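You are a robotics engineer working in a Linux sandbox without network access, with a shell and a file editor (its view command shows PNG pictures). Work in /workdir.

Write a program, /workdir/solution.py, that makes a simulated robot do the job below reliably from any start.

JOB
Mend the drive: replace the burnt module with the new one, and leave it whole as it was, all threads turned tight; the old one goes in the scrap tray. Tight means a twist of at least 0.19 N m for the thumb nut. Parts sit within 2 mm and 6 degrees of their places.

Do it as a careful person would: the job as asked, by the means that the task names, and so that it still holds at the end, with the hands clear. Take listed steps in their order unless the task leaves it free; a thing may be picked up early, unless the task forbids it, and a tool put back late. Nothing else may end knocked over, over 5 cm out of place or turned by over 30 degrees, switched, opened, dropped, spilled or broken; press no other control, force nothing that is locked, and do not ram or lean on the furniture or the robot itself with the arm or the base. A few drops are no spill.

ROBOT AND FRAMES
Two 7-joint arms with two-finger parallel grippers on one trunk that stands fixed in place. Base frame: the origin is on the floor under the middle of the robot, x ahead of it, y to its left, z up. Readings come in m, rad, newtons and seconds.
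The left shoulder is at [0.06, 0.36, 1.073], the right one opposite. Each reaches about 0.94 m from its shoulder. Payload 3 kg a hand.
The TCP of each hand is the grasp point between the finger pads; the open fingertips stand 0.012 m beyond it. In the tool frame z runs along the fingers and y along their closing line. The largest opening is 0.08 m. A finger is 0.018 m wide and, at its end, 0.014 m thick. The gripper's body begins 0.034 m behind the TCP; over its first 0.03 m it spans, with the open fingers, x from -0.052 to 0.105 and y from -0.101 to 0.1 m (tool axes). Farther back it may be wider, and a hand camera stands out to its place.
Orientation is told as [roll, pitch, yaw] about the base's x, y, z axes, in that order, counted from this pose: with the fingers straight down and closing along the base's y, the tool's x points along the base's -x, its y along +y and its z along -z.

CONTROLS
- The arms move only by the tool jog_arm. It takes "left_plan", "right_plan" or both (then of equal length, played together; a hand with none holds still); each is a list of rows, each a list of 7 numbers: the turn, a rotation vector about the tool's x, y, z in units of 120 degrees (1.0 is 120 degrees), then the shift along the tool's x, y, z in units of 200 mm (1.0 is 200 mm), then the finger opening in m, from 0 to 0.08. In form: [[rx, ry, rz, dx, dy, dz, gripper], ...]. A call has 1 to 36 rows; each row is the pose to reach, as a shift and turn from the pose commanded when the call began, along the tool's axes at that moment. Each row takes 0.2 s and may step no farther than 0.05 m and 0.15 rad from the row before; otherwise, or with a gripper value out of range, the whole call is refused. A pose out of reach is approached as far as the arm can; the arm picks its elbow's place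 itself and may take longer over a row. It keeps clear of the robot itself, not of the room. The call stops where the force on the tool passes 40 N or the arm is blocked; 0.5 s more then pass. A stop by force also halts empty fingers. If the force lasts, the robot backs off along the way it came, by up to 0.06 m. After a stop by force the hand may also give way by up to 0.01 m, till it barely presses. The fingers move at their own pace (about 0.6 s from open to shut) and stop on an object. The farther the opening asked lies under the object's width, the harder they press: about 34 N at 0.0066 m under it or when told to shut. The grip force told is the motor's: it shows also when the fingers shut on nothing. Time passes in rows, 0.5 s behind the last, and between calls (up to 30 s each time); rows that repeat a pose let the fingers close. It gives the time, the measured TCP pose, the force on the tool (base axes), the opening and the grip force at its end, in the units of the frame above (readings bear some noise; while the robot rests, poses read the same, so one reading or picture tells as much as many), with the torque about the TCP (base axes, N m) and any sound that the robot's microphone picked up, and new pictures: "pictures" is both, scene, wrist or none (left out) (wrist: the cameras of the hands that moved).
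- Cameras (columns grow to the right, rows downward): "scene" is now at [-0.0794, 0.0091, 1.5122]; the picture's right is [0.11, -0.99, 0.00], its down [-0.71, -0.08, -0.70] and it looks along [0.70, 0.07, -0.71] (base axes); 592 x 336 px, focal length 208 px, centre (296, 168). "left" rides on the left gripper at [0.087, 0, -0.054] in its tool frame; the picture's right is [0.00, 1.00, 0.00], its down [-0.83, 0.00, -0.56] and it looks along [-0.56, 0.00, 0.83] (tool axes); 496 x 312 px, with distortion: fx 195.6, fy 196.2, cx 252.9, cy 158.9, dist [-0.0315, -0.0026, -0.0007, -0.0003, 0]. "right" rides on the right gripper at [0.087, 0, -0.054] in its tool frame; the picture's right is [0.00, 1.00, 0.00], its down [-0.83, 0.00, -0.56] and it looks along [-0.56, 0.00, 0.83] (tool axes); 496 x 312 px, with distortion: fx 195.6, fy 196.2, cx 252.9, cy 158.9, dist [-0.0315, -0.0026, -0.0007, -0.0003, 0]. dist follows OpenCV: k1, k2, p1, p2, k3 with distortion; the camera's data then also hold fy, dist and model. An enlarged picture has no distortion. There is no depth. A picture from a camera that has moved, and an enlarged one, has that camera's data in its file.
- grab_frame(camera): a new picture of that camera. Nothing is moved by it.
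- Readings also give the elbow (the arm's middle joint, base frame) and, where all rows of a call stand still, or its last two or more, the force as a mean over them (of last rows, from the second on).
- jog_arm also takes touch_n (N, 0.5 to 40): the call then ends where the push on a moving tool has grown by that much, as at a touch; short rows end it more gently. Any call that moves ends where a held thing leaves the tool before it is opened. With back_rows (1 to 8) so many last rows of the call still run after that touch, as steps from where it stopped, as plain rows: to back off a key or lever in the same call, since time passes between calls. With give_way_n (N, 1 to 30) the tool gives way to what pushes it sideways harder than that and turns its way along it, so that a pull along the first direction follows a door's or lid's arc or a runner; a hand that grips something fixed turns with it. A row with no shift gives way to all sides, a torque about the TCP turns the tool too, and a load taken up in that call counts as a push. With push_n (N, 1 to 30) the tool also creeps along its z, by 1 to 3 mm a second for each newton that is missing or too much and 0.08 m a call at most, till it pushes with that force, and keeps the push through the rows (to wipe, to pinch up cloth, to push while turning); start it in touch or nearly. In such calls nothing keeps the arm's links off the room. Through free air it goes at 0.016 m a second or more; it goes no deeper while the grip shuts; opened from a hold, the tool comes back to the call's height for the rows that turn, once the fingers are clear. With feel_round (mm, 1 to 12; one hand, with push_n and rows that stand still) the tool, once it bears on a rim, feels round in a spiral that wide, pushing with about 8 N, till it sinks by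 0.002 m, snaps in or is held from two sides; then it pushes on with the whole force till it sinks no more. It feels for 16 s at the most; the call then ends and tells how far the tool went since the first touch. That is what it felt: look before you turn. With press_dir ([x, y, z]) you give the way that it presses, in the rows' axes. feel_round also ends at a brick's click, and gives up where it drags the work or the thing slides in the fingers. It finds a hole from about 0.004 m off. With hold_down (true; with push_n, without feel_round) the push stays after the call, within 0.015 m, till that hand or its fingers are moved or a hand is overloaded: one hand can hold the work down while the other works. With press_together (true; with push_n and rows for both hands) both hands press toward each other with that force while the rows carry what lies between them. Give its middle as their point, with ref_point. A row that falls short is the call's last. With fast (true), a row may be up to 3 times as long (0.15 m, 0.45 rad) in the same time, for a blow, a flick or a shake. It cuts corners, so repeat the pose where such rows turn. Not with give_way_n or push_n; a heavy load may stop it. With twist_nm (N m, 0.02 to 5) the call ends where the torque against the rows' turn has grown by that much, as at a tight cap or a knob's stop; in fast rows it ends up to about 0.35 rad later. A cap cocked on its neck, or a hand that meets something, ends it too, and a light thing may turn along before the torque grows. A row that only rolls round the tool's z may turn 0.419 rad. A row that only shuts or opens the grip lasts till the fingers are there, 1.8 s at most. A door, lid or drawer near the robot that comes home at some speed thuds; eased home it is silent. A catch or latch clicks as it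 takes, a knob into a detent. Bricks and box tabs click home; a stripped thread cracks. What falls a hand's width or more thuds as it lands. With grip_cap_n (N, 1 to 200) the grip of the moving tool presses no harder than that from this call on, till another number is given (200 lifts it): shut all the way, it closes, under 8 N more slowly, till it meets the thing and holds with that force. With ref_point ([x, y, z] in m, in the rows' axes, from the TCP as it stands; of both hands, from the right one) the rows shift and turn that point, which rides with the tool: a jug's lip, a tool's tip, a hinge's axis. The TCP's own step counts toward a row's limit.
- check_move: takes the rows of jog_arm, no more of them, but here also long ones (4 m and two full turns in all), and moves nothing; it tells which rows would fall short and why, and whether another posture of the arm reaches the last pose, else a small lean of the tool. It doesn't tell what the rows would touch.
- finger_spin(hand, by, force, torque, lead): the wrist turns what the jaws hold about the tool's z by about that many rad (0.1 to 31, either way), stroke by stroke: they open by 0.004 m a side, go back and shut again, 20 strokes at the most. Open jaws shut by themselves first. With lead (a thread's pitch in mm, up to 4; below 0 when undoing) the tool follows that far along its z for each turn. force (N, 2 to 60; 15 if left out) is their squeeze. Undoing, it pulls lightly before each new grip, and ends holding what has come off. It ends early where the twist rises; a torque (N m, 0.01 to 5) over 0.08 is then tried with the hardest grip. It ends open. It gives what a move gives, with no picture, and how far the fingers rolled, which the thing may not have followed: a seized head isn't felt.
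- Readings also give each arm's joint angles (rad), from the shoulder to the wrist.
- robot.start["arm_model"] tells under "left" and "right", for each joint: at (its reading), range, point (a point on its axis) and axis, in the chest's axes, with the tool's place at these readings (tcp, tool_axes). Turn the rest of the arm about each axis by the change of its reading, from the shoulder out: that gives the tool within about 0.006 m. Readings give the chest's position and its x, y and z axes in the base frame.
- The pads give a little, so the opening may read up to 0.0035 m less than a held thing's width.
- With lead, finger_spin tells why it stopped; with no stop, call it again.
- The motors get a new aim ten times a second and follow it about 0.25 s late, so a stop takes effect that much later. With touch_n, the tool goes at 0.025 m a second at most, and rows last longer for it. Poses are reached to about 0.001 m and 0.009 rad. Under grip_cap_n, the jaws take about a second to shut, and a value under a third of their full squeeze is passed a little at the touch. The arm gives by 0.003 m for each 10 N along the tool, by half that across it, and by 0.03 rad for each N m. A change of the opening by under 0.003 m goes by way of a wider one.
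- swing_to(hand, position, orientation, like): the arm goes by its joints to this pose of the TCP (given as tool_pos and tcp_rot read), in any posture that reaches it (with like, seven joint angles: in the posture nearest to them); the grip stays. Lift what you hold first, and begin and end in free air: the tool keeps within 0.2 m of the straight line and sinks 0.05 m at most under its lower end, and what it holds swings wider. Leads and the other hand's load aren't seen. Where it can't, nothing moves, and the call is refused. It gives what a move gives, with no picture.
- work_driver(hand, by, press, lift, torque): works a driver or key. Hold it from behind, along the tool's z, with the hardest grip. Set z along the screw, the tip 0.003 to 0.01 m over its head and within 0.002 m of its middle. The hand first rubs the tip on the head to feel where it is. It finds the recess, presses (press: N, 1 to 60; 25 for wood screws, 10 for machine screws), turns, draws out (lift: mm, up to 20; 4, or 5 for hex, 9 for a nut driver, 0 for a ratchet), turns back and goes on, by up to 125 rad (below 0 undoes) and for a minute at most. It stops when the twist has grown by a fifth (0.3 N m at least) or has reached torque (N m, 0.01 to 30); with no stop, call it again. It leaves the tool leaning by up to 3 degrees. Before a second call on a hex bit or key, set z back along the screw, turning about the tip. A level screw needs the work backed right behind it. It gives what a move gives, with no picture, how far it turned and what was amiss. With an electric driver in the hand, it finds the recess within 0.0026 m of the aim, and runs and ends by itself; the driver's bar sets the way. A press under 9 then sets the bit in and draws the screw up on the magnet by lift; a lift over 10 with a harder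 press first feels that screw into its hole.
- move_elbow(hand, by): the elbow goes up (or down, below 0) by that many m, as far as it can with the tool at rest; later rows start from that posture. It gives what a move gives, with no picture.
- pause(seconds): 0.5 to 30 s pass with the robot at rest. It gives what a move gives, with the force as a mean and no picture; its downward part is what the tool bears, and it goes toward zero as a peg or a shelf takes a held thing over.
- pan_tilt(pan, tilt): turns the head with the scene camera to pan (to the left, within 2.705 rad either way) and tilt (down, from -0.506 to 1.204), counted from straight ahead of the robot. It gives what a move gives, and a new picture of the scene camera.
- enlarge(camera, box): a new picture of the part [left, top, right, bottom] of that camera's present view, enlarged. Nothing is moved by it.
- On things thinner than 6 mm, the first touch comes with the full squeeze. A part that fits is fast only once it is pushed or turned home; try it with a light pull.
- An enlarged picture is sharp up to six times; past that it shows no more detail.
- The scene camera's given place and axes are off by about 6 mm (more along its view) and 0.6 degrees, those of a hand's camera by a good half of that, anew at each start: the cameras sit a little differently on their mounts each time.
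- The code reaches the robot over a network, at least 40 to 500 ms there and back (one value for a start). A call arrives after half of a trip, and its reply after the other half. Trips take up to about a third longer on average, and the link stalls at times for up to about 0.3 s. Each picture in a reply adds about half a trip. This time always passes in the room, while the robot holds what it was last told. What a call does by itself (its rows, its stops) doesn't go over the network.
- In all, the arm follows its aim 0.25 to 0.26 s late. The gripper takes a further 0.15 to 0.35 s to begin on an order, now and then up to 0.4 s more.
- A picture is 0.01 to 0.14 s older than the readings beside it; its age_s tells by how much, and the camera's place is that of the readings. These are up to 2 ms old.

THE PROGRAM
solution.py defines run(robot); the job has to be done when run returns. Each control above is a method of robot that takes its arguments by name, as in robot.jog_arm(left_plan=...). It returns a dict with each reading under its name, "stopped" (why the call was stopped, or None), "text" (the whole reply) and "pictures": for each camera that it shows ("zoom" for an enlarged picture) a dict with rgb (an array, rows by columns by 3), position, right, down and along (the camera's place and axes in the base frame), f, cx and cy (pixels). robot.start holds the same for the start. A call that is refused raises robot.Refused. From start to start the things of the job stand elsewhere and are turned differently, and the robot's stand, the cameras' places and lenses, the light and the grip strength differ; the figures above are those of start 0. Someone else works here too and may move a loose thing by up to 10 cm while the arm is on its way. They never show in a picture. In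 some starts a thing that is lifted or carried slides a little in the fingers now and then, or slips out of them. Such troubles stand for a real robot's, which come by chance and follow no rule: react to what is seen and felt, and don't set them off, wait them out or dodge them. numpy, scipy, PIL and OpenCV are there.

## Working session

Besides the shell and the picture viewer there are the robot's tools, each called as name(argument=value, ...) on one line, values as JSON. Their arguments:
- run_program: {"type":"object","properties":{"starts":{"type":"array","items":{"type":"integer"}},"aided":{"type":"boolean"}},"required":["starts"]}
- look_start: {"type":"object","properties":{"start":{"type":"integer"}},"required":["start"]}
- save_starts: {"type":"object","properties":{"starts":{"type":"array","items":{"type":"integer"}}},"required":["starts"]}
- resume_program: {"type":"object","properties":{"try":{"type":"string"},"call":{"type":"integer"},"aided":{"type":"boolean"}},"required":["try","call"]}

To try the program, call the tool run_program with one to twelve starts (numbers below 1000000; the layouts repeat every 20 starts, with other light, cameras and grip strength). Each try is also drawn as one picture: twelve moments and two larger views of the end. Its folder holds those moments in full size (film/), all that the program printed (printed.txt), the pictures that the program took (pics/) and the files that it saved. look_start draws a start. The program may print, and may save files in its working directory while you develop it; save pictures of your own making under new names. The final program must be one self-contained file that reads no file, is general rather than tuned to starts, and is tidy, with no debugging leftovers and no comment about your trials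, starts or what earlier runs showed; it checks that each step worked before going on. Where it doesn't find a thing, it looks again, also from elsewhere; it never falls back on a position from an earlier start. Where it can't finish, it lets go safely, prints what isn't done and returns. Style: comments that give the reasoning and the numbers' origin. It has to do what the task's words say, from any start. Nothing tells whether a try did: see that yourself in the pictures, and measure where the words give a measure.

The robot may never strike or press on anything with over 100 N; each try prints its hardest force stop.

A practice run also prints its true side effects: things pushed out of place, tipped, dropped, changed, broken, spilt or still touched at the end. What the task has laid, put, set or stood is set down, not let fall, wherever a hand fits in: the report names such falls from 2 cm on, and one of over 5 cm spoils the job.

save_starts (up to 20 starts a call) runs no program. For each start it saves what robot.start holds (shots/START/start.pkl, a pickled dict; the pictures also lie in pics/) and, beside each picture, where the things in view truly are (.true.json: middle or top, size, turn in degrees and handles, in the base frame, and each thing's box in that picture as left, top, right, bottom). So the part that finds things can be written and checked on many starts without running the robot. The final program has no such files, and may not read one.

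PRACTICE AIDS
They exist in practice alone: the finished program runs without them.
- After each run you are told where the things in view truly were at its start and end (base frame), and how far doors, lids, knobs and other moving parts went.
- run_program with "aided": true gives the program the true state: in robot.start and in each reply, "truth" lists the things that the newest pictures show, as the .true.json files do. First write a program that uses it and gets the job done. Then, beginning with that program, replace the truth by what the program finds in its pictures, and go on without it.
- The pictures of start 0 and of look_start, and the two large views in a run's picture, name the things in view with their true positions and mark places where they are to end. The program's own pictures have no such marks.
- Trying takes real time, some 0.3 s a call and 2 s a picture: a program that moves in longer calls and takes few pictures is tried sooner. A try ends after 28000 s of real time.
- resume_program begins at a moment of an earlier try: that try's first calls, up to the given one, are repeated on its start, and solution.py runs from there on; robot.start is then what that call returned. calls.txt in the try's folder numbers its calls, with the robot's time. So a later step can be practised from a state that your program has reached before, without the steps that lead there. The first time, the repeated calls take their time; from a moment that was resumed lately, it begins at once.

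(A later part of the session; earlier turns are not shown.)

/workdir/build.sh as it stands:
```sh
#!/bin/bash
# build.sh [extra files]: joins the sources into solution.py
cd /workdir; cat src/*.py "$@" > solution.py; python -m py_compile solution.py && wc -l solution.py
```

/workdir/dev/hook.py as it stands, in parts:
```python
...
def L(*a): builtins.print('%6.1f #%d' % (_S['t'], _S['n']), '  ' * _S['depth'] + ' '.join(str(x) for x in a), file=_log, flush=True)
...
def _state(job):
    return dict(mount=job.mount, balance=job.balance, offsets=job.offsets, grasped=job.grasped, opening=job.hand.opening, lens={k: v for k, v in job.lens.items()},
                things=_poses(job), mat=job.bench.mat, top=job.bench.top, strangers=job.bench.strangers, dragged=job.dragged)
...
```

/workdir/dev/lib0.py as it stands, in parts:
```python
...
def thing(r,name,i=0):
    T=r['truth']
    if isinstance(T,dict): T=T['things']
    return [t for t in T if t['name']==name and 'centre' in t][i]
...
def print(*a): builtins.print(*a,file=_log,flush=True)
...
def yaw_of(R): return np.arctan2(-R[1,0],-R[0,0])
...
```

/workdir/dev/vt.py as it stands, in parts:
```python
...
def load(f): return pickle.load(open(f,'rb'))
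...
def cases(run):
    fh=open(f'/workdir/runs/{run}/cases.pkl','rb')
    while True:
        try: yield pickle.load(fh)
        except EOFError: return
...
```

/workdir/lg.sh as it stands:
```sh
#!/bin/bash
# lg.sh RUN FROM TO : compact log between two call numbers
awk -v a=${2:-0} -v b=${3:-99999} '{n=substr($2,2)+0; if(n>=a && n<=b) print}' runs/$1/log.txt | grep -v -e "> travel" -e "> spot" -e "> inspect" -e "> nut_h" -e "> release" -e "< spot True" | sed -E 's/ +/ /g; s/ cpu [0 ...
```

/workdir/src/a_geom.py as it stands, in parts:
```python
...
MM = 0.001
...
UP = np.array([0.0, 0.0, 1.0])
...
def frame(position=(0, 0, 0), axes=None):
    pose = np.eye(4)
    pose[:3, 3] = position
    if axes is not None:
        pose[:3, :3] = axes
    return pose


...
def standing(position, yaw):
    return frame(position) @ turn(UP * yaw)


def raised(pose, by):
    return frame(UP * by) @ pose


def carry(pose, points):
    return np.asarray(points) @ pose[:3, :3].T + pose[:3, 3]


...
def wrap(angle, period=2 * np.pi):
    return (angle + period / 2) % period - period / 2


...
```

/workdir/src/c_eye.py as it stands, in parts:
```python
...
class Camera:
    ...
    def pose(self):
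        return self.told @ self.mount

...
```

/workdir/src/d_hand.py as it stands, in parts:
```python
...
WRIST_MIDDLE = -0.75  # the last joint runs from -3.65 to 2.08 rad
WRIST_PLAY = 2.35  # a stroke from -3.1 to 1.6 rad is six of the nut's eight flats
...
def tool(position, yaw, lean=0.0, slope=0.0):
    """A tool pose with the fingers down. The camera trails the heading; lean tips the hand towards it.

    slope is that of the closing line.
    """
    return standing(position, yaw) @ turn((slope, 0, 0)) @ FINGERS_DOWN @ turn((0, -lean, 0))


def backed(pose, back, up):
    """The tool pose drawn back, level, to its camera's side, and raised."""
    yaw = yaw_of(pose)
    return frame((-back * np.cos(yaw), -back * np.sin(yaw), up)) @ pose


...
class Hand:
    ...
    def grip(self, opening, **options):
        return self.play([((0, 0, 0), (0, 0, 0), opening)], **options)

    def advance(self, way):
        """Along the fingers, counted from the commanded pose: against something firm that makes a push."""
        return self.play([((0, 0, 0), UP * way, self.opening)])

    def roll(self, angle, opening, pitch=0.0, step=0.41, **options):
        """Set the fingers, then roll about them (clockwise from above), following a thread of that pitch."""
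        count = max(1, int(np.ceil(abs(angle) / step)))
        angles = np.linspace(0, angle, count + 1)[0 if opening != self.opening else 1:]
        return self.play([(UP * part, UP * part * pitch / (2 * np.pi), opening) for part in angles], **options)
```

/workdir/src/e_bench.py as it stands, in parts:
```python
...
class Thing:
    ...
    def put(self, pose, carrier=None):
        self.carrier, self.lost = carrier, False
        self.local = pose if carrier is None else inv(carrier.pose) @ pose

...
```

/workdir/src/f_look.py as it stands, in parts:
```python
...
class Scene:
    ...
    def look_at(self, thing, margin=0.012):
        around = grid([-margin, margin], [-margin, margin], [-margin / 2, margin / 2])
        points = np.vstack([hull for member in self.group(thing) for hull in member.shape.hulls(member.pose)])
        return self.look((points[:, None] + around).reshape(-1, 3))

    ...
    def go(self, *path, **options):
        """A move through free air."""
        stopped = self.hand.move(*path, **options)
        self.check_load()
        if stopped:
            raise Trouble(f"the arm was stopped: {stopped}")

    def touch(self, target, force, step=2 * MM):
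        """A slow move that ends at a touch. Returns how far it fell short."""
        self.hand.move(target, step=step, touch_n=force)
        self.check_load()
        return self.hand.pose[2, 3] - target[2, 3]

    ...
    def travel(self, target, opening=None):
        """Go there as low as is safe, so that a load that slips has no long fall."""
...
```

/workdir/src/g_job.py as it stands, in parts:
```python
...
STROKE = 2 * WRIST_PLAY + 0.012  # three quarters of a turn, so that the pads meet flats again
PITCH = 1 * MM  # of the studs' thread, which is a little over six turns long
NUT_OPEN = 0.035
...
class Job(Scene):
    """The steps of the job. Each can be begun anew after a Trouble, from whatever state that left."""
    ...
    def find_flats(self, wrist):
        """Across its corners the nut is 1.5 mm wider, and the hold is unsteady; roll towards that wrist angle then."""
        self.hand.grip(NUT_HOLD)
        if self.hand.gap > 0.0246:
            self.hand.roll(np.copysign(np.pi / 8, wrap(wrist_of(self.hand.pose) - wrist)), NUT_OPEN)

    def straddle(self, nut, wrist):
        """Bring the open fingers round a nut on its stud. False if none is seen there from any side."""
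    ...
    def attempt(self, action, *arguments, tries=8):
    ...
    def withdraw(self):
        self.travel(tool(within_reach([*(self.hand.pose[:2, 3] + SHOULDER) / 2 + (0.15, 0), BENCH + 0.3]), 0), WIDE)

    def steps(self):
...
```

```bash
cd /workdir; ls runs/027_start8 | grep -v "^m[0-9]" | head -50; ./lg.sh 027_start8 555 580 | cut -c1-175 | grep -v "^.*match"; ./lg.sh 027_start8 225 314 | cut -c1-175 | grep -e "touch_n" -e "match" -e "> fit" -e "> scrap" | head -70
```

```text
calls.txt
cases.pkl
film.png
log.txt
printed.txt
solution.py
state_12.pkl
state_143.pkl
state_180.pkl
state_196.pkl
state_212.pkl
state_226.pkl
state_252.pkl
state_286.pkl
state_314.pkl
state_362.pkl
state_386.pkl
state_449.pkl
state_503.pkl
1255.9 #555 jog n4 rz0.00 d [-0.1 0. -30.] g35.0 -> [787.1 96.6 867.3] j7 -2.88 gap 35.5 F [-0.3, 0.5, 0.4] Tz 0.02 
1255.9 #555 > tighten first nut
1255.9 #555 > straddle first nut
1261.7 #556 jog n24 rz-2.86 d [-11.5 42.7 -6.7] g60.0 -> [763.1 59.5 874.6] j7 -0.13 gap 60.4 F [-0.9, 1.1, 0.2] Tz 0.0 
1265.8 #557 jog n16 rz-1.79 d [-0.9 -27.6 -3.7] g60.0 -> [748.5 37.1 879.3] j7 1.57 gap 60.4 F [0.9, 0.2, -0.1] Tz -0.03 
1265.8 #558 < nut_height -0.0005797790983487205 (748.7 36.1 822.4 y-65.7 t0.0) ERR [-0.3 0.1 -0.1] y22.3 tilt 0
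1269.2 #559 jog n1 rz-0.00 d [0.5 -0.9 24.8] g38.0 -> [748.5 35.7 854.] j7 1.58 gap 38.1 F [-0.2, 0.1, 0.5] Tz -0.03 
1270.5 #560 jog n1 rz0.00 d [-0.5 -0. -0.4] g38.0 -> [749.2 35.8 855.7] j7 1.57 gap 38.1 F [0.7, 0.3, 0.9] Tz 0.01 
1271.6 #561 jog n1 rz-0.00 d [-0.1 0.6 1.3] g38.0 -> [749.1 36.1 854.2] j7 1.57 gap 38.1 F [-0.5, 0.4, -0.8] Tz 0.0 
1273.4 #562 jog n4 rz-0.00 d [0.2 0.5 15.8] g38.0 {'touch_n': 10} -> [749.1 35.9 837.6] j7 1.57 gap 38.1 F [0.5, 0.0, 0.7] Tz -0.01 
1274.6 #563 jog n1 rz-0.00 d [-0.1 0.5 -0.8] g38.0 -> [748.4 37. 838.8] j7 1.57 gap 38.1 F [0.2, 0.6, -0.1] Tz -0.02 
1275.7 #564 jog n1 rz-0.00 d [0.7 -0.6 0.4] g38.0 -> [748.9 36.1 838.5] j7 1.57 gap 38.1 F [0.3, -0.1, 0.8] Tz -0.02 
1275.7 #564 < straddle True (748.7 36.1 822.4 y-65.7 t0.0) ERR [-0.3 0.1 -0.1] y22.3 tilt 0
1277.2 #565 jog n1 rz0.00 d [0. 0. 0.] g20.5 -> [748.8 35.7 838.7] j7 1.57 gap 23.8 F [0.8, -1.1, -0.3] Tz -0.02 
1278.8 #566 jog n1 rz0.00 d [0. 0. 0.] g0.0 -> [748.8 35.7 838.7] j7 1.57 gap 23.3 F [-1.9, -0.4, 1.6] Tz 0.02 
1280.0 #567 jog n1 rz0.00 d [0. 0. 2.5] g0.0 -> [748.8 35.7 838.7] j7 1.57 gap 23.3 F [-2.3, -0.4, 5.1] Tz -0.01 
1280.0 #567 > wring
1281.2 #568 jog n1 rz0.04 d [0. 0. 0.] g0.0 -> [748.9 35.9 838.6] j7 1.55 gap 23.6 F [-1.3, 0.2, 3.5] Tz 0.47 
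1282.4 #569 jog n1 rz0.00 d [-0. -0. -2.5] g0.0 -> [748.8 35.9 838.5] j7 1.54 gap 23.6 F [-0.6, -0.7, 0.8] Tz 0.37 
1284.2 #570 jog n1 rz0.00 d [0. 0. 0.] g35.0 -> [748.7 35.9 838.5] j7 1.53 gap 35.5 F [0.3, -0.7, -0.2] Tz -0.02 
1286.0 #571 jog n4 rz0.00 d [0.1 -0.1 -30.] g35.0 -> [748.5 36.6 867.1] j7 1.54 gap 35.5 F [0.7, 0.4, -0.2] Tz 0.01 
1286.0 #571 > finish
1290.8 #572 jog n19 rz2.12 d [-35.1 -6.1 -22.1] g80.0 -> [768. 66. 889.8] j7 -0.49 gap 79.9 F [-0.9, 0.3, -0.3] Tz -0.02 
1290.8 #572 > check_seated finger guard
1290.8 #574 < nut_height -0.0003301732933987944 (748.5 35.9 822.7 y67.3 t0.0) ERR [-0.5 -0.1 0.2] y20.3 tilt 0
1290.8 #574 < nut_height -0.00030651745983345524 (786.9 96.8 822.7 y162.4 t0.0) ERR [-0.1 -0.2 0.2] y20.4 tilt 0
1290.8 #574 > withdraw
1296.4 #575 jog n9 rz-0.96 d [237.7 -81.3 -150.4] g80.0 -> [563.5 213.6 1040.5] j7 0.28 gap 79.9 F [1.4, -0.8, -0.3] Tz -0.01 
1296.4 #575 PRINT The drive is mended, both nuts are tight and the burnt module lies in the scrap tray.
594.6 #226 > scrap burnt module
598.7 #228 match m102_228_drive 0.68 n1148 e16.3 (768.9 65.9 740.0 y-123.1 t0.0) ERR [-0.1 -0.1 0.] y-0.1 tilt 0
598.7 #228 match m103_228_burnt_module 0.62 n193 e5.8 (768.7 65.8 760.0 y-122.9 t0.0) ERR [-0.3 -0.2 0.] y0.1 tilt 0
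606.6 #232 jog n4 rz-0.00 d [0.9 0.2 15.3] g50.0 {'touch_n': 10} -> [752.7 75. 778.2] j7 0.14 gap 49.6 F [0.3, 0.0, 1.0] Tz -0.03 
611.8 #235 jog n4 rz0.00 d [-4.9 -0. -16.3] g0.0 {'touch_n': 6} -> [753.7 75.5 795.3] j7 0.13 gap 38.8 F [0.1, -0.4, -0.6] Tz 0.0 
613.8 #237 match m104_237_burnt_module 0.78 n158 e7.2 (720.1 99.6 775.6 y-122.8 t0.2) ERR [0.1 -0.4 -0.4] y0.2 tilt 0
619.1 #239 match m105_239_scrap_tray 0.24 n264 e0.6 (601.1 -217.9 740.0 y66.0 t0.0) ERR [-12.9 -29.9 0.5] y0.0 tilt 0
623.1 #241 match m106_241_scrap_tray 0.63 n271 e7.1 (613.7 -186.8 740.0 y66.4 t0.0) ERR [-0.3 1.2 0.5] y0.4 tilt 0
626.5 #243 match m107_243_scrap_tray 0.54 n207 e4.8 (613.9 -187.9 740.0 y66.1 t0.0) ERR [-0.1 0.1 0.5] y0.1 tilt 0
630.5 #245 match m108_245_scrap_tray 0.62 n212 e6.1 (614.4 -187.6 740.0 y66.3 t0.0) ERR [0.4 0.4 0.5] y0.3 tilt 0
630.5 #246 match m109_246_burnt_module 0.79 n147 e7.2 (615.9 -187.5 782.6 y-114.4 t0.2) ERR [0.9 -0.5 -0.4] y0.6 tilt 1
636.8 #248 jog n9 rz0.00 d [5.5 0.7 16.6] g0.0 {'touch_n': 5} -> [598.5 -179.6 762.4] j7 0.80 gap 38.5 F [-0.8, -0.1, 0.3] Tz -0.03 TOUCH9ged by as much 
642.3 #252 match m110_252_burnt_module 0.66 n195 e6.5 (614.8 -183.2 744.0 y-117.5 t0.0) ERR [-0.2 -0.2 0.] y0.5 tilt 0
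642.3 #252 > fit new module
645.9 #254 match m111_254_new_module 0.00 n163 e-2.6 (571.3 -211.2 748.0 y-53.1 t0.0) ERR [83.3 -60.2 0.] y-9.1 tilt 0
651.1 #256 match m112_256_scrap_tray 0.62 n427 e8.7 (614.1 -186.8 740.0 y66.0 t0.0) ERR [0.1 1.2 0.5] y-0.0 tilt 0
651.1 #256 match m113_256_new_module 0.57 n184 e5.0 (485.2 -152.7 748.0 y136.7 t0.0) ERR [-2.8 -1.7 0.] y0.7 tilt 0
651.1 #256 match m114_256_new_module 0.28 n63 e0.6 (723.2 -471.3 755.9 y-58.5 t90.0) ERR [229.2 -323.9 0.9] y-14.5 tilt 0
651.1 #256 match m115_256_new_module 0.41 n86 e2.0 (642.8 -306.1 754.0 y-135.7 t180.0) ERR [154.8 -155.1 -8.] y88.3 tilt 0
651.1 #256 match m116_256_new_module 0.30 n85 e1.0 (325.1 -90.2 755.9 y-42.4 t90.0) ERR [-167.6 55.6 0.9] y1.6 tilt 0
651.1 #256 match m117_256_new_module 0.31 n127 e1.2 (372.6 -136.9 755.9 y-45.2 t90.0) ERR [-120.4 9.2 0.9] y-1.2 tilt 0
651.1 #257 match m118_257_new_module 0.00 n176 e-2.7 (573.8 -193.1 743.3 y-62.9 t1.7) ERR [86. -42.2 -4.7] y-18.9 tilt 0
651.1 #257 match m119_257_new_module 0.75 n111 e5.8 (487.2 -150.7 748.0 y136.8 t0.0) ERR [-0.8 0.3 0.] y0.8 tilt 0
651.1 #257 match m120_257_new_module 0.67 n22 e2.2 (477.2 -272.8 755.9 y-45.1 t90.0) ERR [-15.8 -126.8 0.9] y-1.1 tilt 0
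651.1 #257 match m121_257_new_module 0.65 n20 e2.0 (682.6 -246.4 755.9 y45.1 t90.0) ERR [199.6 -100.4 0.9] y89.1 tilt 0
674.6 #263 match m122_263_new_module 0.72 n619 e12.9 (487.3 -150.7 748.0 y136.1 t0.7) ERR [-0.6 0.3 -0.] y0.1 tilt 0
696.9 #269 jog n4 rz0.00 d [3.7 0. 13.8] g54.0 {'touch_n': 10} -> [475.2 -163.6 766.1] j7 1.93 gap 53.8 F [0.0, -0.8, -0.1] Tz 0.0 
700.8 #271 jog n4 rz-0.00 d [-4.9 -0.1 -16.3] g0.0 {'touch_n': 6} -> [474.4 -163.3 782.] j7 1.92 gap 38.8 F [-0.8, -0.1, 0.2] Tz 0.0 
700.8 #272 match m123_272_new_module 0.76 n162 e7.1 (487.1 -150.5 764.1 y-44.3 t0.6) ERR [0.1 -0.4 0.1] y-0.3 tilt 0
706.5 #274 match m124_274_new_module 0.77 n159 e7.1 (718.7 99.2 777.5 y-122.9 t0.1) ERR [-0.3 -0.8 0.5] y0.1 tilt 0
709.2 #276 match m125_276_new_module 0.76 n153 e6.9 (761.4 70.3 773.3 y-122.8 t0.3) ERR [0.5 -0.7 0.3] y0.2 tilt 0
709.2 #277 match m126_277_drive 0.50 n560 e7.1 (769.3 65.8 740.0 y-123.1 t0.0) ERR [0.3 -0.2 0.] y-0.1 tilt 0
717.1 #281 jog n6 rz0.01 d [3.1 0.3 8.3] g0.0 {'touch_n': 10} -> [753.4 76.1 778.1] j7 0.00 gap 38.6 F [0.9, -0.6, 1.2] Tz -0.06 
718.5 #282 jog n2 rz0.00 d [0.5 0.3 1.8] g0.0 {'touch_n': 6} -> [753.9 76.7 778.1] j7 -0.01 gap 38.6 F [1.3, -1.1, 2.7] Tz -0.03 
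724.3 #286 match m127_286_drive 0.67 n1133 e15.8 (769.2 66.3 740.0 y-123.1 t0.0) ERR [0.2 0.3 0.] y-0.1 tilt 0
724.3 #286 match m128_286_new_module 0.81 n201 e8.6 (768.7 66.4 760.0 y-122.7 t0.0) ERR [-0.3 0.4 0.] y0.3 tilt 0
724.3 #286 > fit heat sink
729.8 #288 match m129_288_heat_sink 0.52 n399 e6.3 (610.3 -50.5 740.0 y-123.0 t0.0) ERR [-0.7 -0.5 0.] y0.0 tilt 0
738.6 #293 jog n7 rz-0.01 d [-0.7 -0.3 24.] g64.0 {'touch_n': 10} -> [610.5 -50.6 759.3] j7 -1.15 gap 63.8 F [1.0, 0.5, -0.3] Tz 0.0 
742.5 #295 jog n4 rz0.00 d [-0. 0.1 -17.] g0.0 {'touch_n': 6} -> [610.9 -50.1 775.8] j7 -1.16 gap 49.5 F [0.0, -0.4, -0.3] Tz 0.0 
742.5 #296 match m130_296_heat_sink 0.63 n391 e8.5 (610.1 -50.1 756.3 y-122.8 t0.1) ERR [-0.9 -0. 0.3] y0.2 tilt 0
747.1 #298 match m131_298_heat_sink 0.61 n408 e8.2 (768.8 66.4 842.1 y-122.9 t0.5) ERR [-0.2 0.5 0.1] y0.1 tilt 0
747.1 #299 match m132_299_drive 0.71 n806 e14.5 (768.6 65.9 740.0 y-123.1 t0.0) ERR [-0.4 -0.1 0.] y-0.1 tilt 0
752.9 #303 match m133_303_heat_sink 0.62 n434 e8.7 (767.9 65.4 836.7 y-122.9 t0.3) ERR [-1.1 0.4 -0.3] y0.1 tilt 0
752.9 #304 match m134_304_drive 0.72 n797 e14.7 (768.6 66.0 740.0 y-123.1 t0.0) ERR [-0.4 0. 0.] y-0.1 tilt 0
761.2 #308 jog n7 rz0.00 d [-0.4 1.1 9.5] g0.0 {'touch_n': 10} -> [769.3 65.5 855.3] j7 -1.54 gap 49.5 F [0.5, 2.3, -0.4] Tz 0.01 
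764.9 #309 jog n14 rz0.00 d [0.1 -0.8 55.1] g0.0 {'touch_n': 12} -> [768.8 66.1 799.9] j7 -1.54 gap 49.5 F [3.6, -0.1, 0.6] Tz 0.08 
766.3 #310 jog n2 rz-0.00 d [-0.1 0.1 1.2] g0.0 {'touch_n': 6} -> [768.9 65.9 800.] j7 -1.54 gap 49.5 F [3.4, 1.0, 1.6] Tz -0.01 
771.1 #314 match m135_314_drive 0.64 n1144 e14.8 (768.7 66.1 740.0 y-123.1 t0.0) ERR [-0.3 0.1 0.] y-0.1 tilt 0
771.1 #314 match m136_314_heat_sink 0.59 n389 e7.7 (768.5 66.5 774.0 y-123.2 t0.0) ERR [-0.5 0.5 0.] y-0.2 tilt 0
771.1 #314 > fit fan
```

```bash
cd /workdir; cat > /tmp/tz.py <<'E'
import pickle,sys
for run in sys.argv[1:]:
    print(run)
    f=open(f'runs/{run}/cases.pkl','rb'); last={}
    while True:
        try: c=pickle.load(f)
        except EOFError: break
        t=c['truth']
        if not t: continue
        k=c['name'].split('_',2)[2]
        v=(round(t['centre'][2]*1e3,2),t.get('tilt'))
        if last.get(k)!=v and 'tray' not in k and 'plate' not in k: print('  ',c['name'],[round(x*1e3,2) for x in t['centre']],t.get('tilt'),t.get('yaw'))
        last[k]=v
print(t)
E
python /tmp/tz.py 027_start8 | grep -v nut | head -70;  python /tmp/tz.py 027_start8 | grep nut | tail -32
```

```text
027_start8
   m001_6_drive [770.0, 65.0, 787.0] 0 -123.0
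   m015_6_new_module [488.0, -151.0, 755.0] 0 -44.0
   m091_182_finger_guard [769.0, 66.0, 818.0] 0 -123.0
   m092_191_finger_guard [769.0, 67.0, 855.0] 0 -123.0
   m093_193_finger_guard [630.0, 80.0, 762.0] 0 -123.0
   m095_198_fan [769.0, 66.0, 805.0] 0 -123.0
   m096_207_fan [769.0, 67.0, 858.0] 0 -123.0
   m097_209_fan [800.0, 219.0, 764.0] 1 -123.0
   m099_214_heat_sink [769.0, 66.0, 786.0] 0 -123.0
   m100_221_heat_sink [769.0, 66.0, 861.0] 0 -123.0
   m101_223_heat_sink [608.0, -49.0, 770.0] 1 -124.0
   m103_228_burnt_module [769.0, 66.0, 767.0] 0 -123.0
   m104_237_burnt_module [720.0, 100.0, 783.0] 0 -123.0
   m109_246_burnt_module [615.0, -187.0, 790.0] 1 -115.0
   m110_252_burnt_module [615.0, -183.0, 751.0] 0 -118.0
   m123_272_new_module [487.0, -150.0, 771.0] 0 -44.0
   m124_274_new_module [719.0, 100.0, 784.0] 0 -123.0
   m125_276_new_module [761.0, 71.0, 780.0] 0 -123.0
   m128_286_new_module [769.0, 66.0, 767.0] 0 -123.0
   m129_288_heat_sink [611.0, -50.0, 752.0] 0 -123.0
   m130_296_heat_sink [611.0, -50.0, 768.0] 0 -123.0
   m131_298_heat_sink [769.0, 66.0, 854.0] 0 -123.0
   m133_303_heat_sink [769.0, 65.0, 849.0] 0 -123.0
   m136_314_heat_sink [769.0, 66.0, 786.0] 0 -123.0
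   m137_316_fan [799.0, 219.0, 747.0] 0 -123.0
   m138_324_fan [799.0, 218.0, 764.0] 0 -123.0
   m139_326_fan [770.0, 67.0, 858.0] 0 -123.0
   m142_334_fan [770.0, 67.0, 805.0] 0 -123.0
   m154_349_fan [770.0, 66.0, 857.0] 0 -123.0
   m158_362_fan [769.0, 67.0, 805.0] 0 -123.0
   m159_364_finger_guard [630.0, 79.0, 745.0] 0 -123.0
   m160_373_finger_guard [631.0, 79.0, 762.0] 0 -123.0
   m161_375_finger_guard [770.0, 67.0, 854.0] 0 -123.0
   m164_386_finger_guard [769.0, 66.0, 818.0] 0 -123.0
   m074_109_first_nut [789.0, 95.0, 830.0] 0 -124.0
   m075_109_first_nut [557.0, 7.0, 752.0] 90 29.0
   m081_122_first_nut [556.0, 8.0, 768.0] 90 28.0
   m082_124_first_nut [561.0, 10.0, 768.0] 9 95.0
   m083_129_first_nut [559.0, 10.0, 747.0] 0 95.0
   m084_138_first_nut [559.0, 9.0, 764.0] 0 95.0
   m085_140_first_nut [560.0, 13.0, 767.0] 2 95.0
   m087_145_second_nut [789.0, 95.0, 830.0] 0 -124.0
   m088_175_second_nut [789.0, 97.0, 859.0] 1 146.0
   m089_177_second_nut [701.0, 170.0, 765.0] 1 146.0
   m165_388_first_nut [560.0, 11.0, 747.0] 0 95.0
   m166_397_first_nut [558.0, 10.0, 764.0] 0 95.0
   m167_400_first_nut [748.0, 35.0, 858.0] 0 -94.0
   m169_403_first_nut [749.0, 37.0, 844.0] 0 -94.0
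   m172_411_first_nut [749.0, 37.0, 836.0] 0 -5.0
   m174_416_first_nut [749.0, 37.0, 835.0] 0 86.0
   m176_421_first_nut [748.0, 37.0, 834.0] 0 175.0
   m178_425_first_nut [749.0, 36.0, 833.0] 0 -95.0
   m182_434_first_nut [749.0, 35.0, 832.0] 0 85.0
   m184_439_first_nut [749.0, 35.0, 831.0] 0 176.0
   m186_444_first_nut [749.0, 35.0, 830.0] 0 -95.0
   m189_451_second_nut [700.0, 169.0, 747.0] 0 146.0
   m190_459_second_nut [700.0, 169.0, 765.0] 0 146.0
   m191_461_second_nut [788.0, 96.0, 856.0] 1 136.0
   m194_469_second_nut [788.0, 96.0, 836.0] 0 -135.0
   m196_474_second_nut [788.0, 96.0, 835.0] 0 -44.0
   m198_479_second_nut [787.0, 97.0, 834.0] 0 46.0
   m200_483_second_nut [787.0, 97.0, 833.0] 0 136.0
   m204_493_second_nut [787.0, 97.0, 832.0] 0 -44.0
   m206_498_second_nut [787.0, 97.0, 831.0] 0 46.0
   m214_574_second_nut [787.0, 97.0, 830.0] 0 142.0
{'name': 'thumb nut', 'centre': [0.787, 0.097, 0.83], 'size': [0.026, 0.026, 0.015], 'yaw': 142.0, 'tilt': 0, 'foot_top_z': [0.823, 0.838]}
```

```bash
cd /workdir; mkdir -p old/c6; cp src/*.py old/c6/; cat > dev/x_tw2.py <<'E'


_ANG = {}
def _yaws(job, tag):
    job.look_at(job.drive)
    L('SWEEP yaws', tag, [(t['centre'], t['yaw'], t['tilt']) for t in _S['truth'].get('thumb nut', [])], 'drive', [(t['centre'], t['yaw']) for t in _S['truth'].get('motor drive', [])])
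def _turn(job, nut, step, most, tag, stop=0.6):
    P = 4.5 * MM
    job.straddle(nut, WRIST_MIDDLE + np.sign(step) * WRIST_PLAY); out = []; done = 0; end = False
    while not end:
        job.find_flats(WRIST_MIDDLE); job.hand.grip(0.0); job.hand.advance(P); gap = job.hand.gap; tw = 0
        while abs(job.hand.wrist - step - WRIST_MIDDLE) < WRIST_PLAY + 0.15 or (job.hand.wrist - WRIST_MIDDLE) * step > 0:
            a = step if tw < 0.3 or step < 0 else step / 2.5
            job.hand.roll(a, 0.0, PITCH); r = _S['last']; done += abs(a); _ANG[nut.name] = _ANG.get(nut.name, 0) + a; tw = job.hand.twist
            out.append('%.2f:%.2f/%.0f/%.1f' % (_ANG[nut.name], tw, r['left_ft_force'][2], job.hand.gap * 1e3))
            if done > most or (step > 0 and (tw > stop or job.hand.gap > gap + 0.0008)): end = True; break
        job.hand.advance(-P); nut.put(standing(nut.pose[:3, 3], yaw_of(job.hand.pose)), job.drive)
        if not end: job.hand.roll(-np.sign(step) * STROKE, NUT_OPEN); out.append('|')
    L('SWEEP', tag, nut.name, ' '.join(out))
    job.hand.grip(NUT_OPEN); job.go(raised(job.hand.pose, 0.04), step=0.01, opening=0.06); _yaws(job, tag)
def _press(job, thing, force=25):
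    top = carry(thing.pose, UP * thing.size[2]); yaw = yaw_of(job.hand.pose)
    if thing is job.new: target = thing.pose @ min(thing.grips, key=lambda g: abs(wrap(yaw_of(thing.pose @ g) - yaw))); target = frame(top + (target[:3, 3] - carry(target, (0, 0, 0.012))) - 0.008 * np.array([np.cos(yaw_of(target)), np.sin(yaw_of(target)), 0]), target[:3, :3])
    else: target = tool(top + UP * 0.012, yaw)
    if thing is job.new:
        job.travel(backed(target, 0.03, 0.03), 0.0); job.go(backed(target, 0.002, 0.01), step=0.01)
    else: job.travel(raised(target, 0.02), 0.0)
    job.touch(raised(target, -0.004), 4, step=2 * MM); out = []
    for k in range(7):
        job.hand.advance(1.5 * MM); r = _S['last']; out.append('%.1f/%.0f' % (job.hand.pose[2, 3] * 1e3, r['left_ft_force'][2]))
        if 'sound' in r['text'] or 'click' in r['text']: out.append(r['text'][-200:])
        if r['left_ft_force'][2] > force: break
    L('SWEEP press', thing.name, ' '.join(out))
    job.go(raised(job.hand.pose, 0.012), step=0.004)
    if thing is job.new: job.go(backed(job.hand.pose, 0.03, 0.03), step=0.01)
    else: job.go(raised(job.hand.pose, 0.03), step=0.01)
_nh = Job.nut_height
class _Low(Exception): pass
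def _down(job, nut):
    def nh(self, n, view):
        h = _nh(self, n, view)
        if h is not None and h < 2.1 * MM: raise _Low()
        return h
    Job.nut_height = nh
    try: job.attempt(job.screw_on, nut)
    except _Low: _S['depth'] = 0
    finally: Job.nut_height = _nh
    job.go(raised(job.hand.pose, 0.03), step=0.01)
def _run(robot):
    job = Job(robot); a, b = job.nuts
    presses = int(abs(job.lens['position'][1]) * 1e4) % 2; L('SWEEP presses', presses)
    for name, action, *args in job.steps():
        if name.startswith('screw'): break
        job.attempt(action, *args)
        if name.startswith('find'): _yaws(job, 'start')
        if presses and name.startswith('fit') and args[0] in (job.new, job.layers[0]): _press(job, args[0])
    _pickle.dump(_state(job), open('state_stack_%d.pkl' % _S['n'], 'wb'))
    _down(job, a); _down(job, b)
    _pickle.dump(_state(job), open('state_low_%d.pkl' % _S['n'], 'wb'))
    _yaws(job, 'low')
    _turn(job, a, 0.2, 22, '1 A to stop')
    _turn(job, b, 0.2, 22, '2 B to stop')
    _turn(job, a, -0.2, 4, '3 A undo')
    _turn(job, b, 0.15, 6, '4 B on')
    _turn(job, a, 0.15, 6, '5 A again')
    _turn(job, b, -0.3, 4, '6 B undo')
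    _turn(job, a, -0.3, 4, '7 A undo')
    _press(job, job.layers[2])
    _turn(job, a, 0.2, 3, '8 A part')
    _turn(job, b, 0.2, 3, '9 B part')
    _turn(job, a, 0.1, 4, '10 A')
    _turn(job, b, 0.1, 4, '11 B')
    job.withdraw()
E
./build.sh dev/hook.py dev/x_tw2.py; python - <<'E'
import pickle
for s in range(20):
    d=pickle.load(open(f'/workdir/shots/{s}/start.pkl','rb')); print(s,int(abs(d['pictures']['left']['position'][1])*1e4)%2,end='; ')
E
```

```text
1949 solution.py
0 0; 1 0; 2 1; 3 0; 4 0; 5 1; 6 1; 7 0; 8 0; 9 1; 10 0; 11 1; 12 0; 13 1; 14 0; 15 0; 16 0; 17 0; 18 1; 19 0; 
```

run_program(starts=[1,2,4,9], aided=true)

```text
start 1: the program ran to its end; ended at 452 s after 247 calls; force stops 0; side effects: wj drive nut1 is still touched; picture: runs/030_start1/film.png
truly, at the start (base frame, m): motor drive middle [0.649, 0.241, 0.787], turned -163.0 degrees; new module middle [0.38, 0.078, 0.755], turned -38.0 degrees; drive heat sink middle [0.649, 0.24, 0.786], turned -163.0 degrees; drive fan middle [0.649, 0.24, 0.805], turned -163.0 degrees; finger guard middle [0.649, 0.241, 0.818], turned -163.0 degrees; thumb nut middle [0.683, 0.251, 0.83], turned -163.0 degrees; thumb nut middle [0.615, 0.23, 0.83], turned -163.0 degrees; scrap tray top [0.617, 0.023, 0.744], turned -25.0 degrees; motor drive leaflet middle [0.798, -0.049, 0.873], turned -135.0 degrees; scrap tray middle [0.617, 0.023, 0.752], turned -25.0 degrees; spares plate middle [0.38, 0.078, 0.744], turned -128.0 degrees
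truly, at the end (base frame, m): motor drive middle [0.649, 0.241, 0.787], turned -162.0 degrees; new module middle [0.649, 0.241, 0.767], turned -162.0 degrees; drive heat sink middle [0.649, 0.242, 0.786], turned -162.0 degrees; drive fan middle [0.649, 0.242, 0.805], turned -162.0 degrees; finger guard middle [0.649, 0.241, 0.818], turned -162.0 degrees; thumb nut middle [0.771, 0.3, 0.747], turned 17.0 degrees; thumb nut middle [0.615, 0.23, 0.836], turned -172.0 degrees; burnt module middle [0.619, 0.022, 0.751], turned 155.0 degrees; scrap tray top [0.617, 0.023, 0.744], turned -25.0 degrees; scrap tray middle [0.617, 0.023, 0.752], turned -25.0 degrees; spares plate middle [0.38, 0.078, 0.744], turned -128.0 degrees; motor drive leaflet middle [0.798, -0.049, 0.873], turned -135.0 degrees; mini reel middle [0.919, 0.355, 0.793], turned -135.0 degrees; placer nozzle middle [0.868, 0.442, 0.769], turned -135.0 degrees; mini reel middle [0.943, 0.379, 0.793], turned -135.0 degrees; reel stand middle [0.933, 0.413, 0.751], turned -135.0 degrees
CRASH ^^^^^^^^^^^^^^^^^^^^^^^^^^^^^^^^^^^^^^^
  File "solution.py", line 601, in play
    reply = self.robot.jog_arm(**{self.side + "_plan": plan}, **options)
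  File "solution.py", line 1805, in call
    L('jog n%d' % len(q), 'rz%.2f' % (q[-1][2] * 120 * DEG), 'd', np.round(np.array(q[-1][3:6]) * 200, 1), 'g%.1f' % (q[-1][6] * 1e3), {k: round(v, 3) for k, v in kw.items() if k != 'left_plan'} or '',
                                                                                                                                           ~~~~~^^^^^^
TypeError: type list doesn't define __round__ method

start 2: the program ran to its end; ended at 396 s after 186 calls; force stops 0; side effects: none; picture: runs/030_start2/film.png
truly, at the start (base frame, m): motor drive middle [0.66, 0.194, 0.787], turned -119.0 degrees; new module middle [0.415, 0.03, 0.755], turned -27.0 degrees; drive heat sink middle [0.66, 0.193, 0.786], turned -119.0 degrees; drive fan middle [0.66, 0.193, 0.805], turned -119.0 degrees; finger guard middle [0.66, 0.194, 0.818], turned -119.0 degrees; thumb nut middle [0.677, 0.225, 0.83], turned -119.0 degrees; thumb nut middle [0.643, 0.162, 0.83], turned -119.0 degrees; scrap tray top [0.53, -0.049, 0.744], turned -135.0 degrees; spares plate middle [0.415, 0.03, 0.744], turned -117.0 degrees; scrap tray middle [0.53, -0.049, 0.752], turned -135.0 degrees
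truly, at the end (base frame, m): motor drive middle [0.66, 0.192, 0.787], turned -118.0 degrees; new module middle [0.66, 0.192, 0.767], turned -118.0 degrees; drive heat sink middle [0.511, 0.131, 0.752], turned -117.0 degrees; drive fan middle [0.661, 0.349, 0.747], turned -118.0 degrees; finger guard middle [0.539, 0.231, 0.745], turned -163.0 degrees; thumb nut middle [0.75, 0.3, 0.747], turned 62.0 degrees; thumb nut middle [0.589, 0.08, 0.747], turned 107.0 degrees; burnt module middle [0.531, -0.049, 0.751], turned -136.0 degrees; scrap tray top [0.53, -0.049, 0.744], turned -135.0 degrees; motor drive leaflet middle [0.814, -0.012, 0.873], turned -136.0 degrees; scrap tray middle [0.53, -0.049, 0.752], turned -135.0 degrees; mini reel middle [0.919, 0.356, 0.793], turned -135.0 degrees; spares plate middle [0.415, 0.03, 0.744], turned -117.0 degrees; placer nozzle middle [0.868, 0.442, 0.769], turned -135.0 degrees; mini reel middle [0.943, 0.38, 0.793], turned -135.0 degrees; reel stand middle [0.933, 0.414, 0.751], turned -135.0 degrees
CRASH _Robot(robot))
         ~~~~^^^^^^^^^^^^^^^
  File "solution.py", line 1932, in _run
    if presses and name.startswith('fit') and args[0] in (job.new, job.layers[0]): _press(job, args[0])
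                                                                                   ~~~~~~^^^^^^^^^^^^^^
  File "solution.py", line 1910, in _press
    job.go(raised(job.hand.pose, 0.012), step=0.004)
    ~~~~~~^^^^^^^^^^^^^^^^^^^^^^^^^^^^^^^^^^^^^^^^^^
  File "solution.py", line 1105, in go
    raise Trouble(f"the arm was stopped: {stopped}")
<run_path>.Trouble: the arm was stopped: the pose is out of reach

start 4: the program ran to its end; ended at 551 s after 279 calls; force stops 0; side effects: wj drive nut1 is still touched; picture: runs/030_start4/film.png
truly, at the start (base frame, m): motor drive middle [0.663, 0.245, 0.787], turned -129.0 degrees; new module middle [0.35, 0.107, 0.755], turned -57.0 degrees; drive heat sink middle [0.663, 0.245, 0.786], turned -129.0 degrees; drive fan middle [0.663, 0.245, 0.805], turned -129.0 degrees; finger guard middle [0.663, 0.245, 0.818], turned -129.0 degrees; thumb nut middle [0.686, 0.273, 0.83], turned -129.0 degrees; thumb nut middle [0.64, 0.217, 0.83], turned -129.0 degrees; scrap tray top [0.575, -0.011, 0.744], turned -77.0 degrees; spares plate middle [0.35, 0.107, 0.744], turned -147.0 degrees; scrap tray middle [0.575, -0.011, 0.752], turned -77.0 degrees
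truly, at the end (base frame, m): motor drive middle [0.662, 0.245, 0.787], turned -129.0 degrees; new module middle [0.663, 0.245, 0.767], turned -129.0 degrees; drive heat sink middle [0.663, 0.245, 0.786], turned -129.0 degrees; drive fan middle [0.662, 0.245, 0.805], turned -129.0 degrees; finger guard middle [0.662, 0.245, 0.818], turned -129.0 degrees; thumb nut middle [0.76, 0.34, 0.747], turned 51.0 degrees; thumb nut middle [0.64, 0.217, 0.836], turned -173.0 degrees; burnt module middle [0.576, -0.01, 0.751], turned 103.0 degrees; scrap tray top [0.575, -0.011, 0.744], turned -77.0 degrees; scrap tray middle [0.575, -0.011, 0.752], turned -77.0 degrees; motor drive leaflet middle [0.798, -0.049, 0.873], turned -135.0 degrees; mini reel middle [0.919, 0.355, 0.793], turned -135.0 degrees; spares plate middle [0.35, 0.107, 0.744], turned -147.0 degrees; placer nozzle middle [0.868, 0.442, 0.769], turned -135.0 degrees; mini reel middle [0.943, 0.379, 0.793], turned -135.0 degrees; reel stand middle [0.933, 0.413, 0.751], turned -135.0 degrees
CRASH ^^^^^^^^^^^^^^^^^^^^^^^^^^^^^^^^^^^^^^^
  File "solution.py", line 601, in play
    reply = self.robot.jog_arm(**{self.side + "_plan": plan}, **options)
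  File "solution.py", line 1805, in call
    L('jog n%d' % len(q), 'rz%.2f' % (q[-1][2] * 120 * DEG), 'd', np.round(np.array(q[-1][3:6]) * 200, 1), 'g%.1f' % (q[-1][6] * 1e3), {k: round(v, 3) for k, v in kw.items() if k != 'left_plan'} or '',
                                                                                                                                           ~~~~~^^^^^^
TypeError: type list doesn't define __round__ method

start 9: the program ran to its end; ended at 441 s after 208 calls; force stops 0; side effects: none; picture: runs/030_start9/film.png
truly, at the start (base frame, m): motor drive middle [0.703, 0.079, 0.787], turned -150.0 degrees; new module middle [0.437, -0.018, 0.755], turned -57.0 degrees; drive heat sink middle [0.703, 0.079, 0.786], turned -150.0 degrees; drive fan middle [0.703, 0.079, 0.805], turned -150.0 degrees; finger guard middle [0.703, 0.079, 0.818], turned -150.0 degrees; thumb nut middle [0.734, 0.097, 0.83], turned -150.0 degrees; thumb nut middle [0.672, 0.06, 0.83], turned -150.0 degrees; scrap tray top [0.546, -0.086, 0.744], turned 171.0 degrees; motor drive leaflet middle [0.747, -0.146, 0.873], turned -135.0 degrees; scrap tray middle [0.546, -0.086, 0.752], turned 171.0 degrees; placer nozzle middle [0.868, 0.371, 0.769], turned -135.0 degrees; mini reel middle [0.919, 0.285, 0.793], turned -135.0 degrees; spares plate middle [0.437, -0.018, 0.744], turned -147.0 degrees; mini reel middle [0.943, 0.309, 0.793], turned -135.0 degrees; placer nozzle middle [0.904, 0.408, 0.769], turned -135.0 degrees; reel stand middle [0.933, 0.343, 0.751], turned -135.0 degrees
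truly, at the end (base frame, m): motor drive middle [0.704, 0.08, 0.787], turned -149.0 degrees; new module middle [0.704, 0.08, 0.767], turned -149.0 degrees; drive heat sink middle [0.729, 0.268, 0.752], turned -149.0 degrees; drive fan middle [0.801, 0.2, 0.747], turned -149.0 degrees; finger guard middle [0.591, 0.16, 0.745], turned -149.0 degrees; thumb nut middle [0.68, 0.202, 0.747], turned 30.0 degrees; thumb nut middle [0.579, 0.019, 0.747], turned 30.0 degrees; burnt module middle [0.547, -0.086, 0.751], turned 171.0 degrees; scrap tray top [0.546, -0.086, 0.744], turned 171.0 degrees; motor drive leaflet middle [0.747, -0.146, 0.873], turned -135.0 degrees; scrap tray middle [0.546, -0.086, 0.752], turned 171.0 degrees; spares plate middle [0.437, -0.018, 0.744], turned -147.0 degrees; mini reel middle [0.919, 0.285, 0.793], turned -135.0 degrees; mini reel middle [0.943, 0.309, 0.793], turned -135.0 degrees; reel stand middle [0.933, 0.343, 0.751], turned -135.0 degrees; mini reel middle [0.967, 0.333, 0.793], turned -135.0 degrees
Trying again, as the fingers didn't close on the burnt module.
CRASH _Robot(robot))
         ~~~~^^^^^^^^^^^^^^^
  File "solution.py", line 1932, in _run
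    if presses and name.startswith('fit') and args[0] in (job.new, job.layers[0]): _press(job, args[0])
                                                                                   ~~~~~~^^^^^^^^^^^^^^
  File "solution.py", line 1910, in _press
    job.go(raised(job.hand.pose, 0.012), step=0.004)
    ~~~~~~^^^^^^^^^^^^^^^^^^^^^^^^^^^^^^^^^^^^^^^^^^
  File "solution.py", line 1105, in go
    raise Trouble(f"the arm was stopped: {stopped}")
<run_path>.Trouble: the arm was stopped: the pose is out of reach
```

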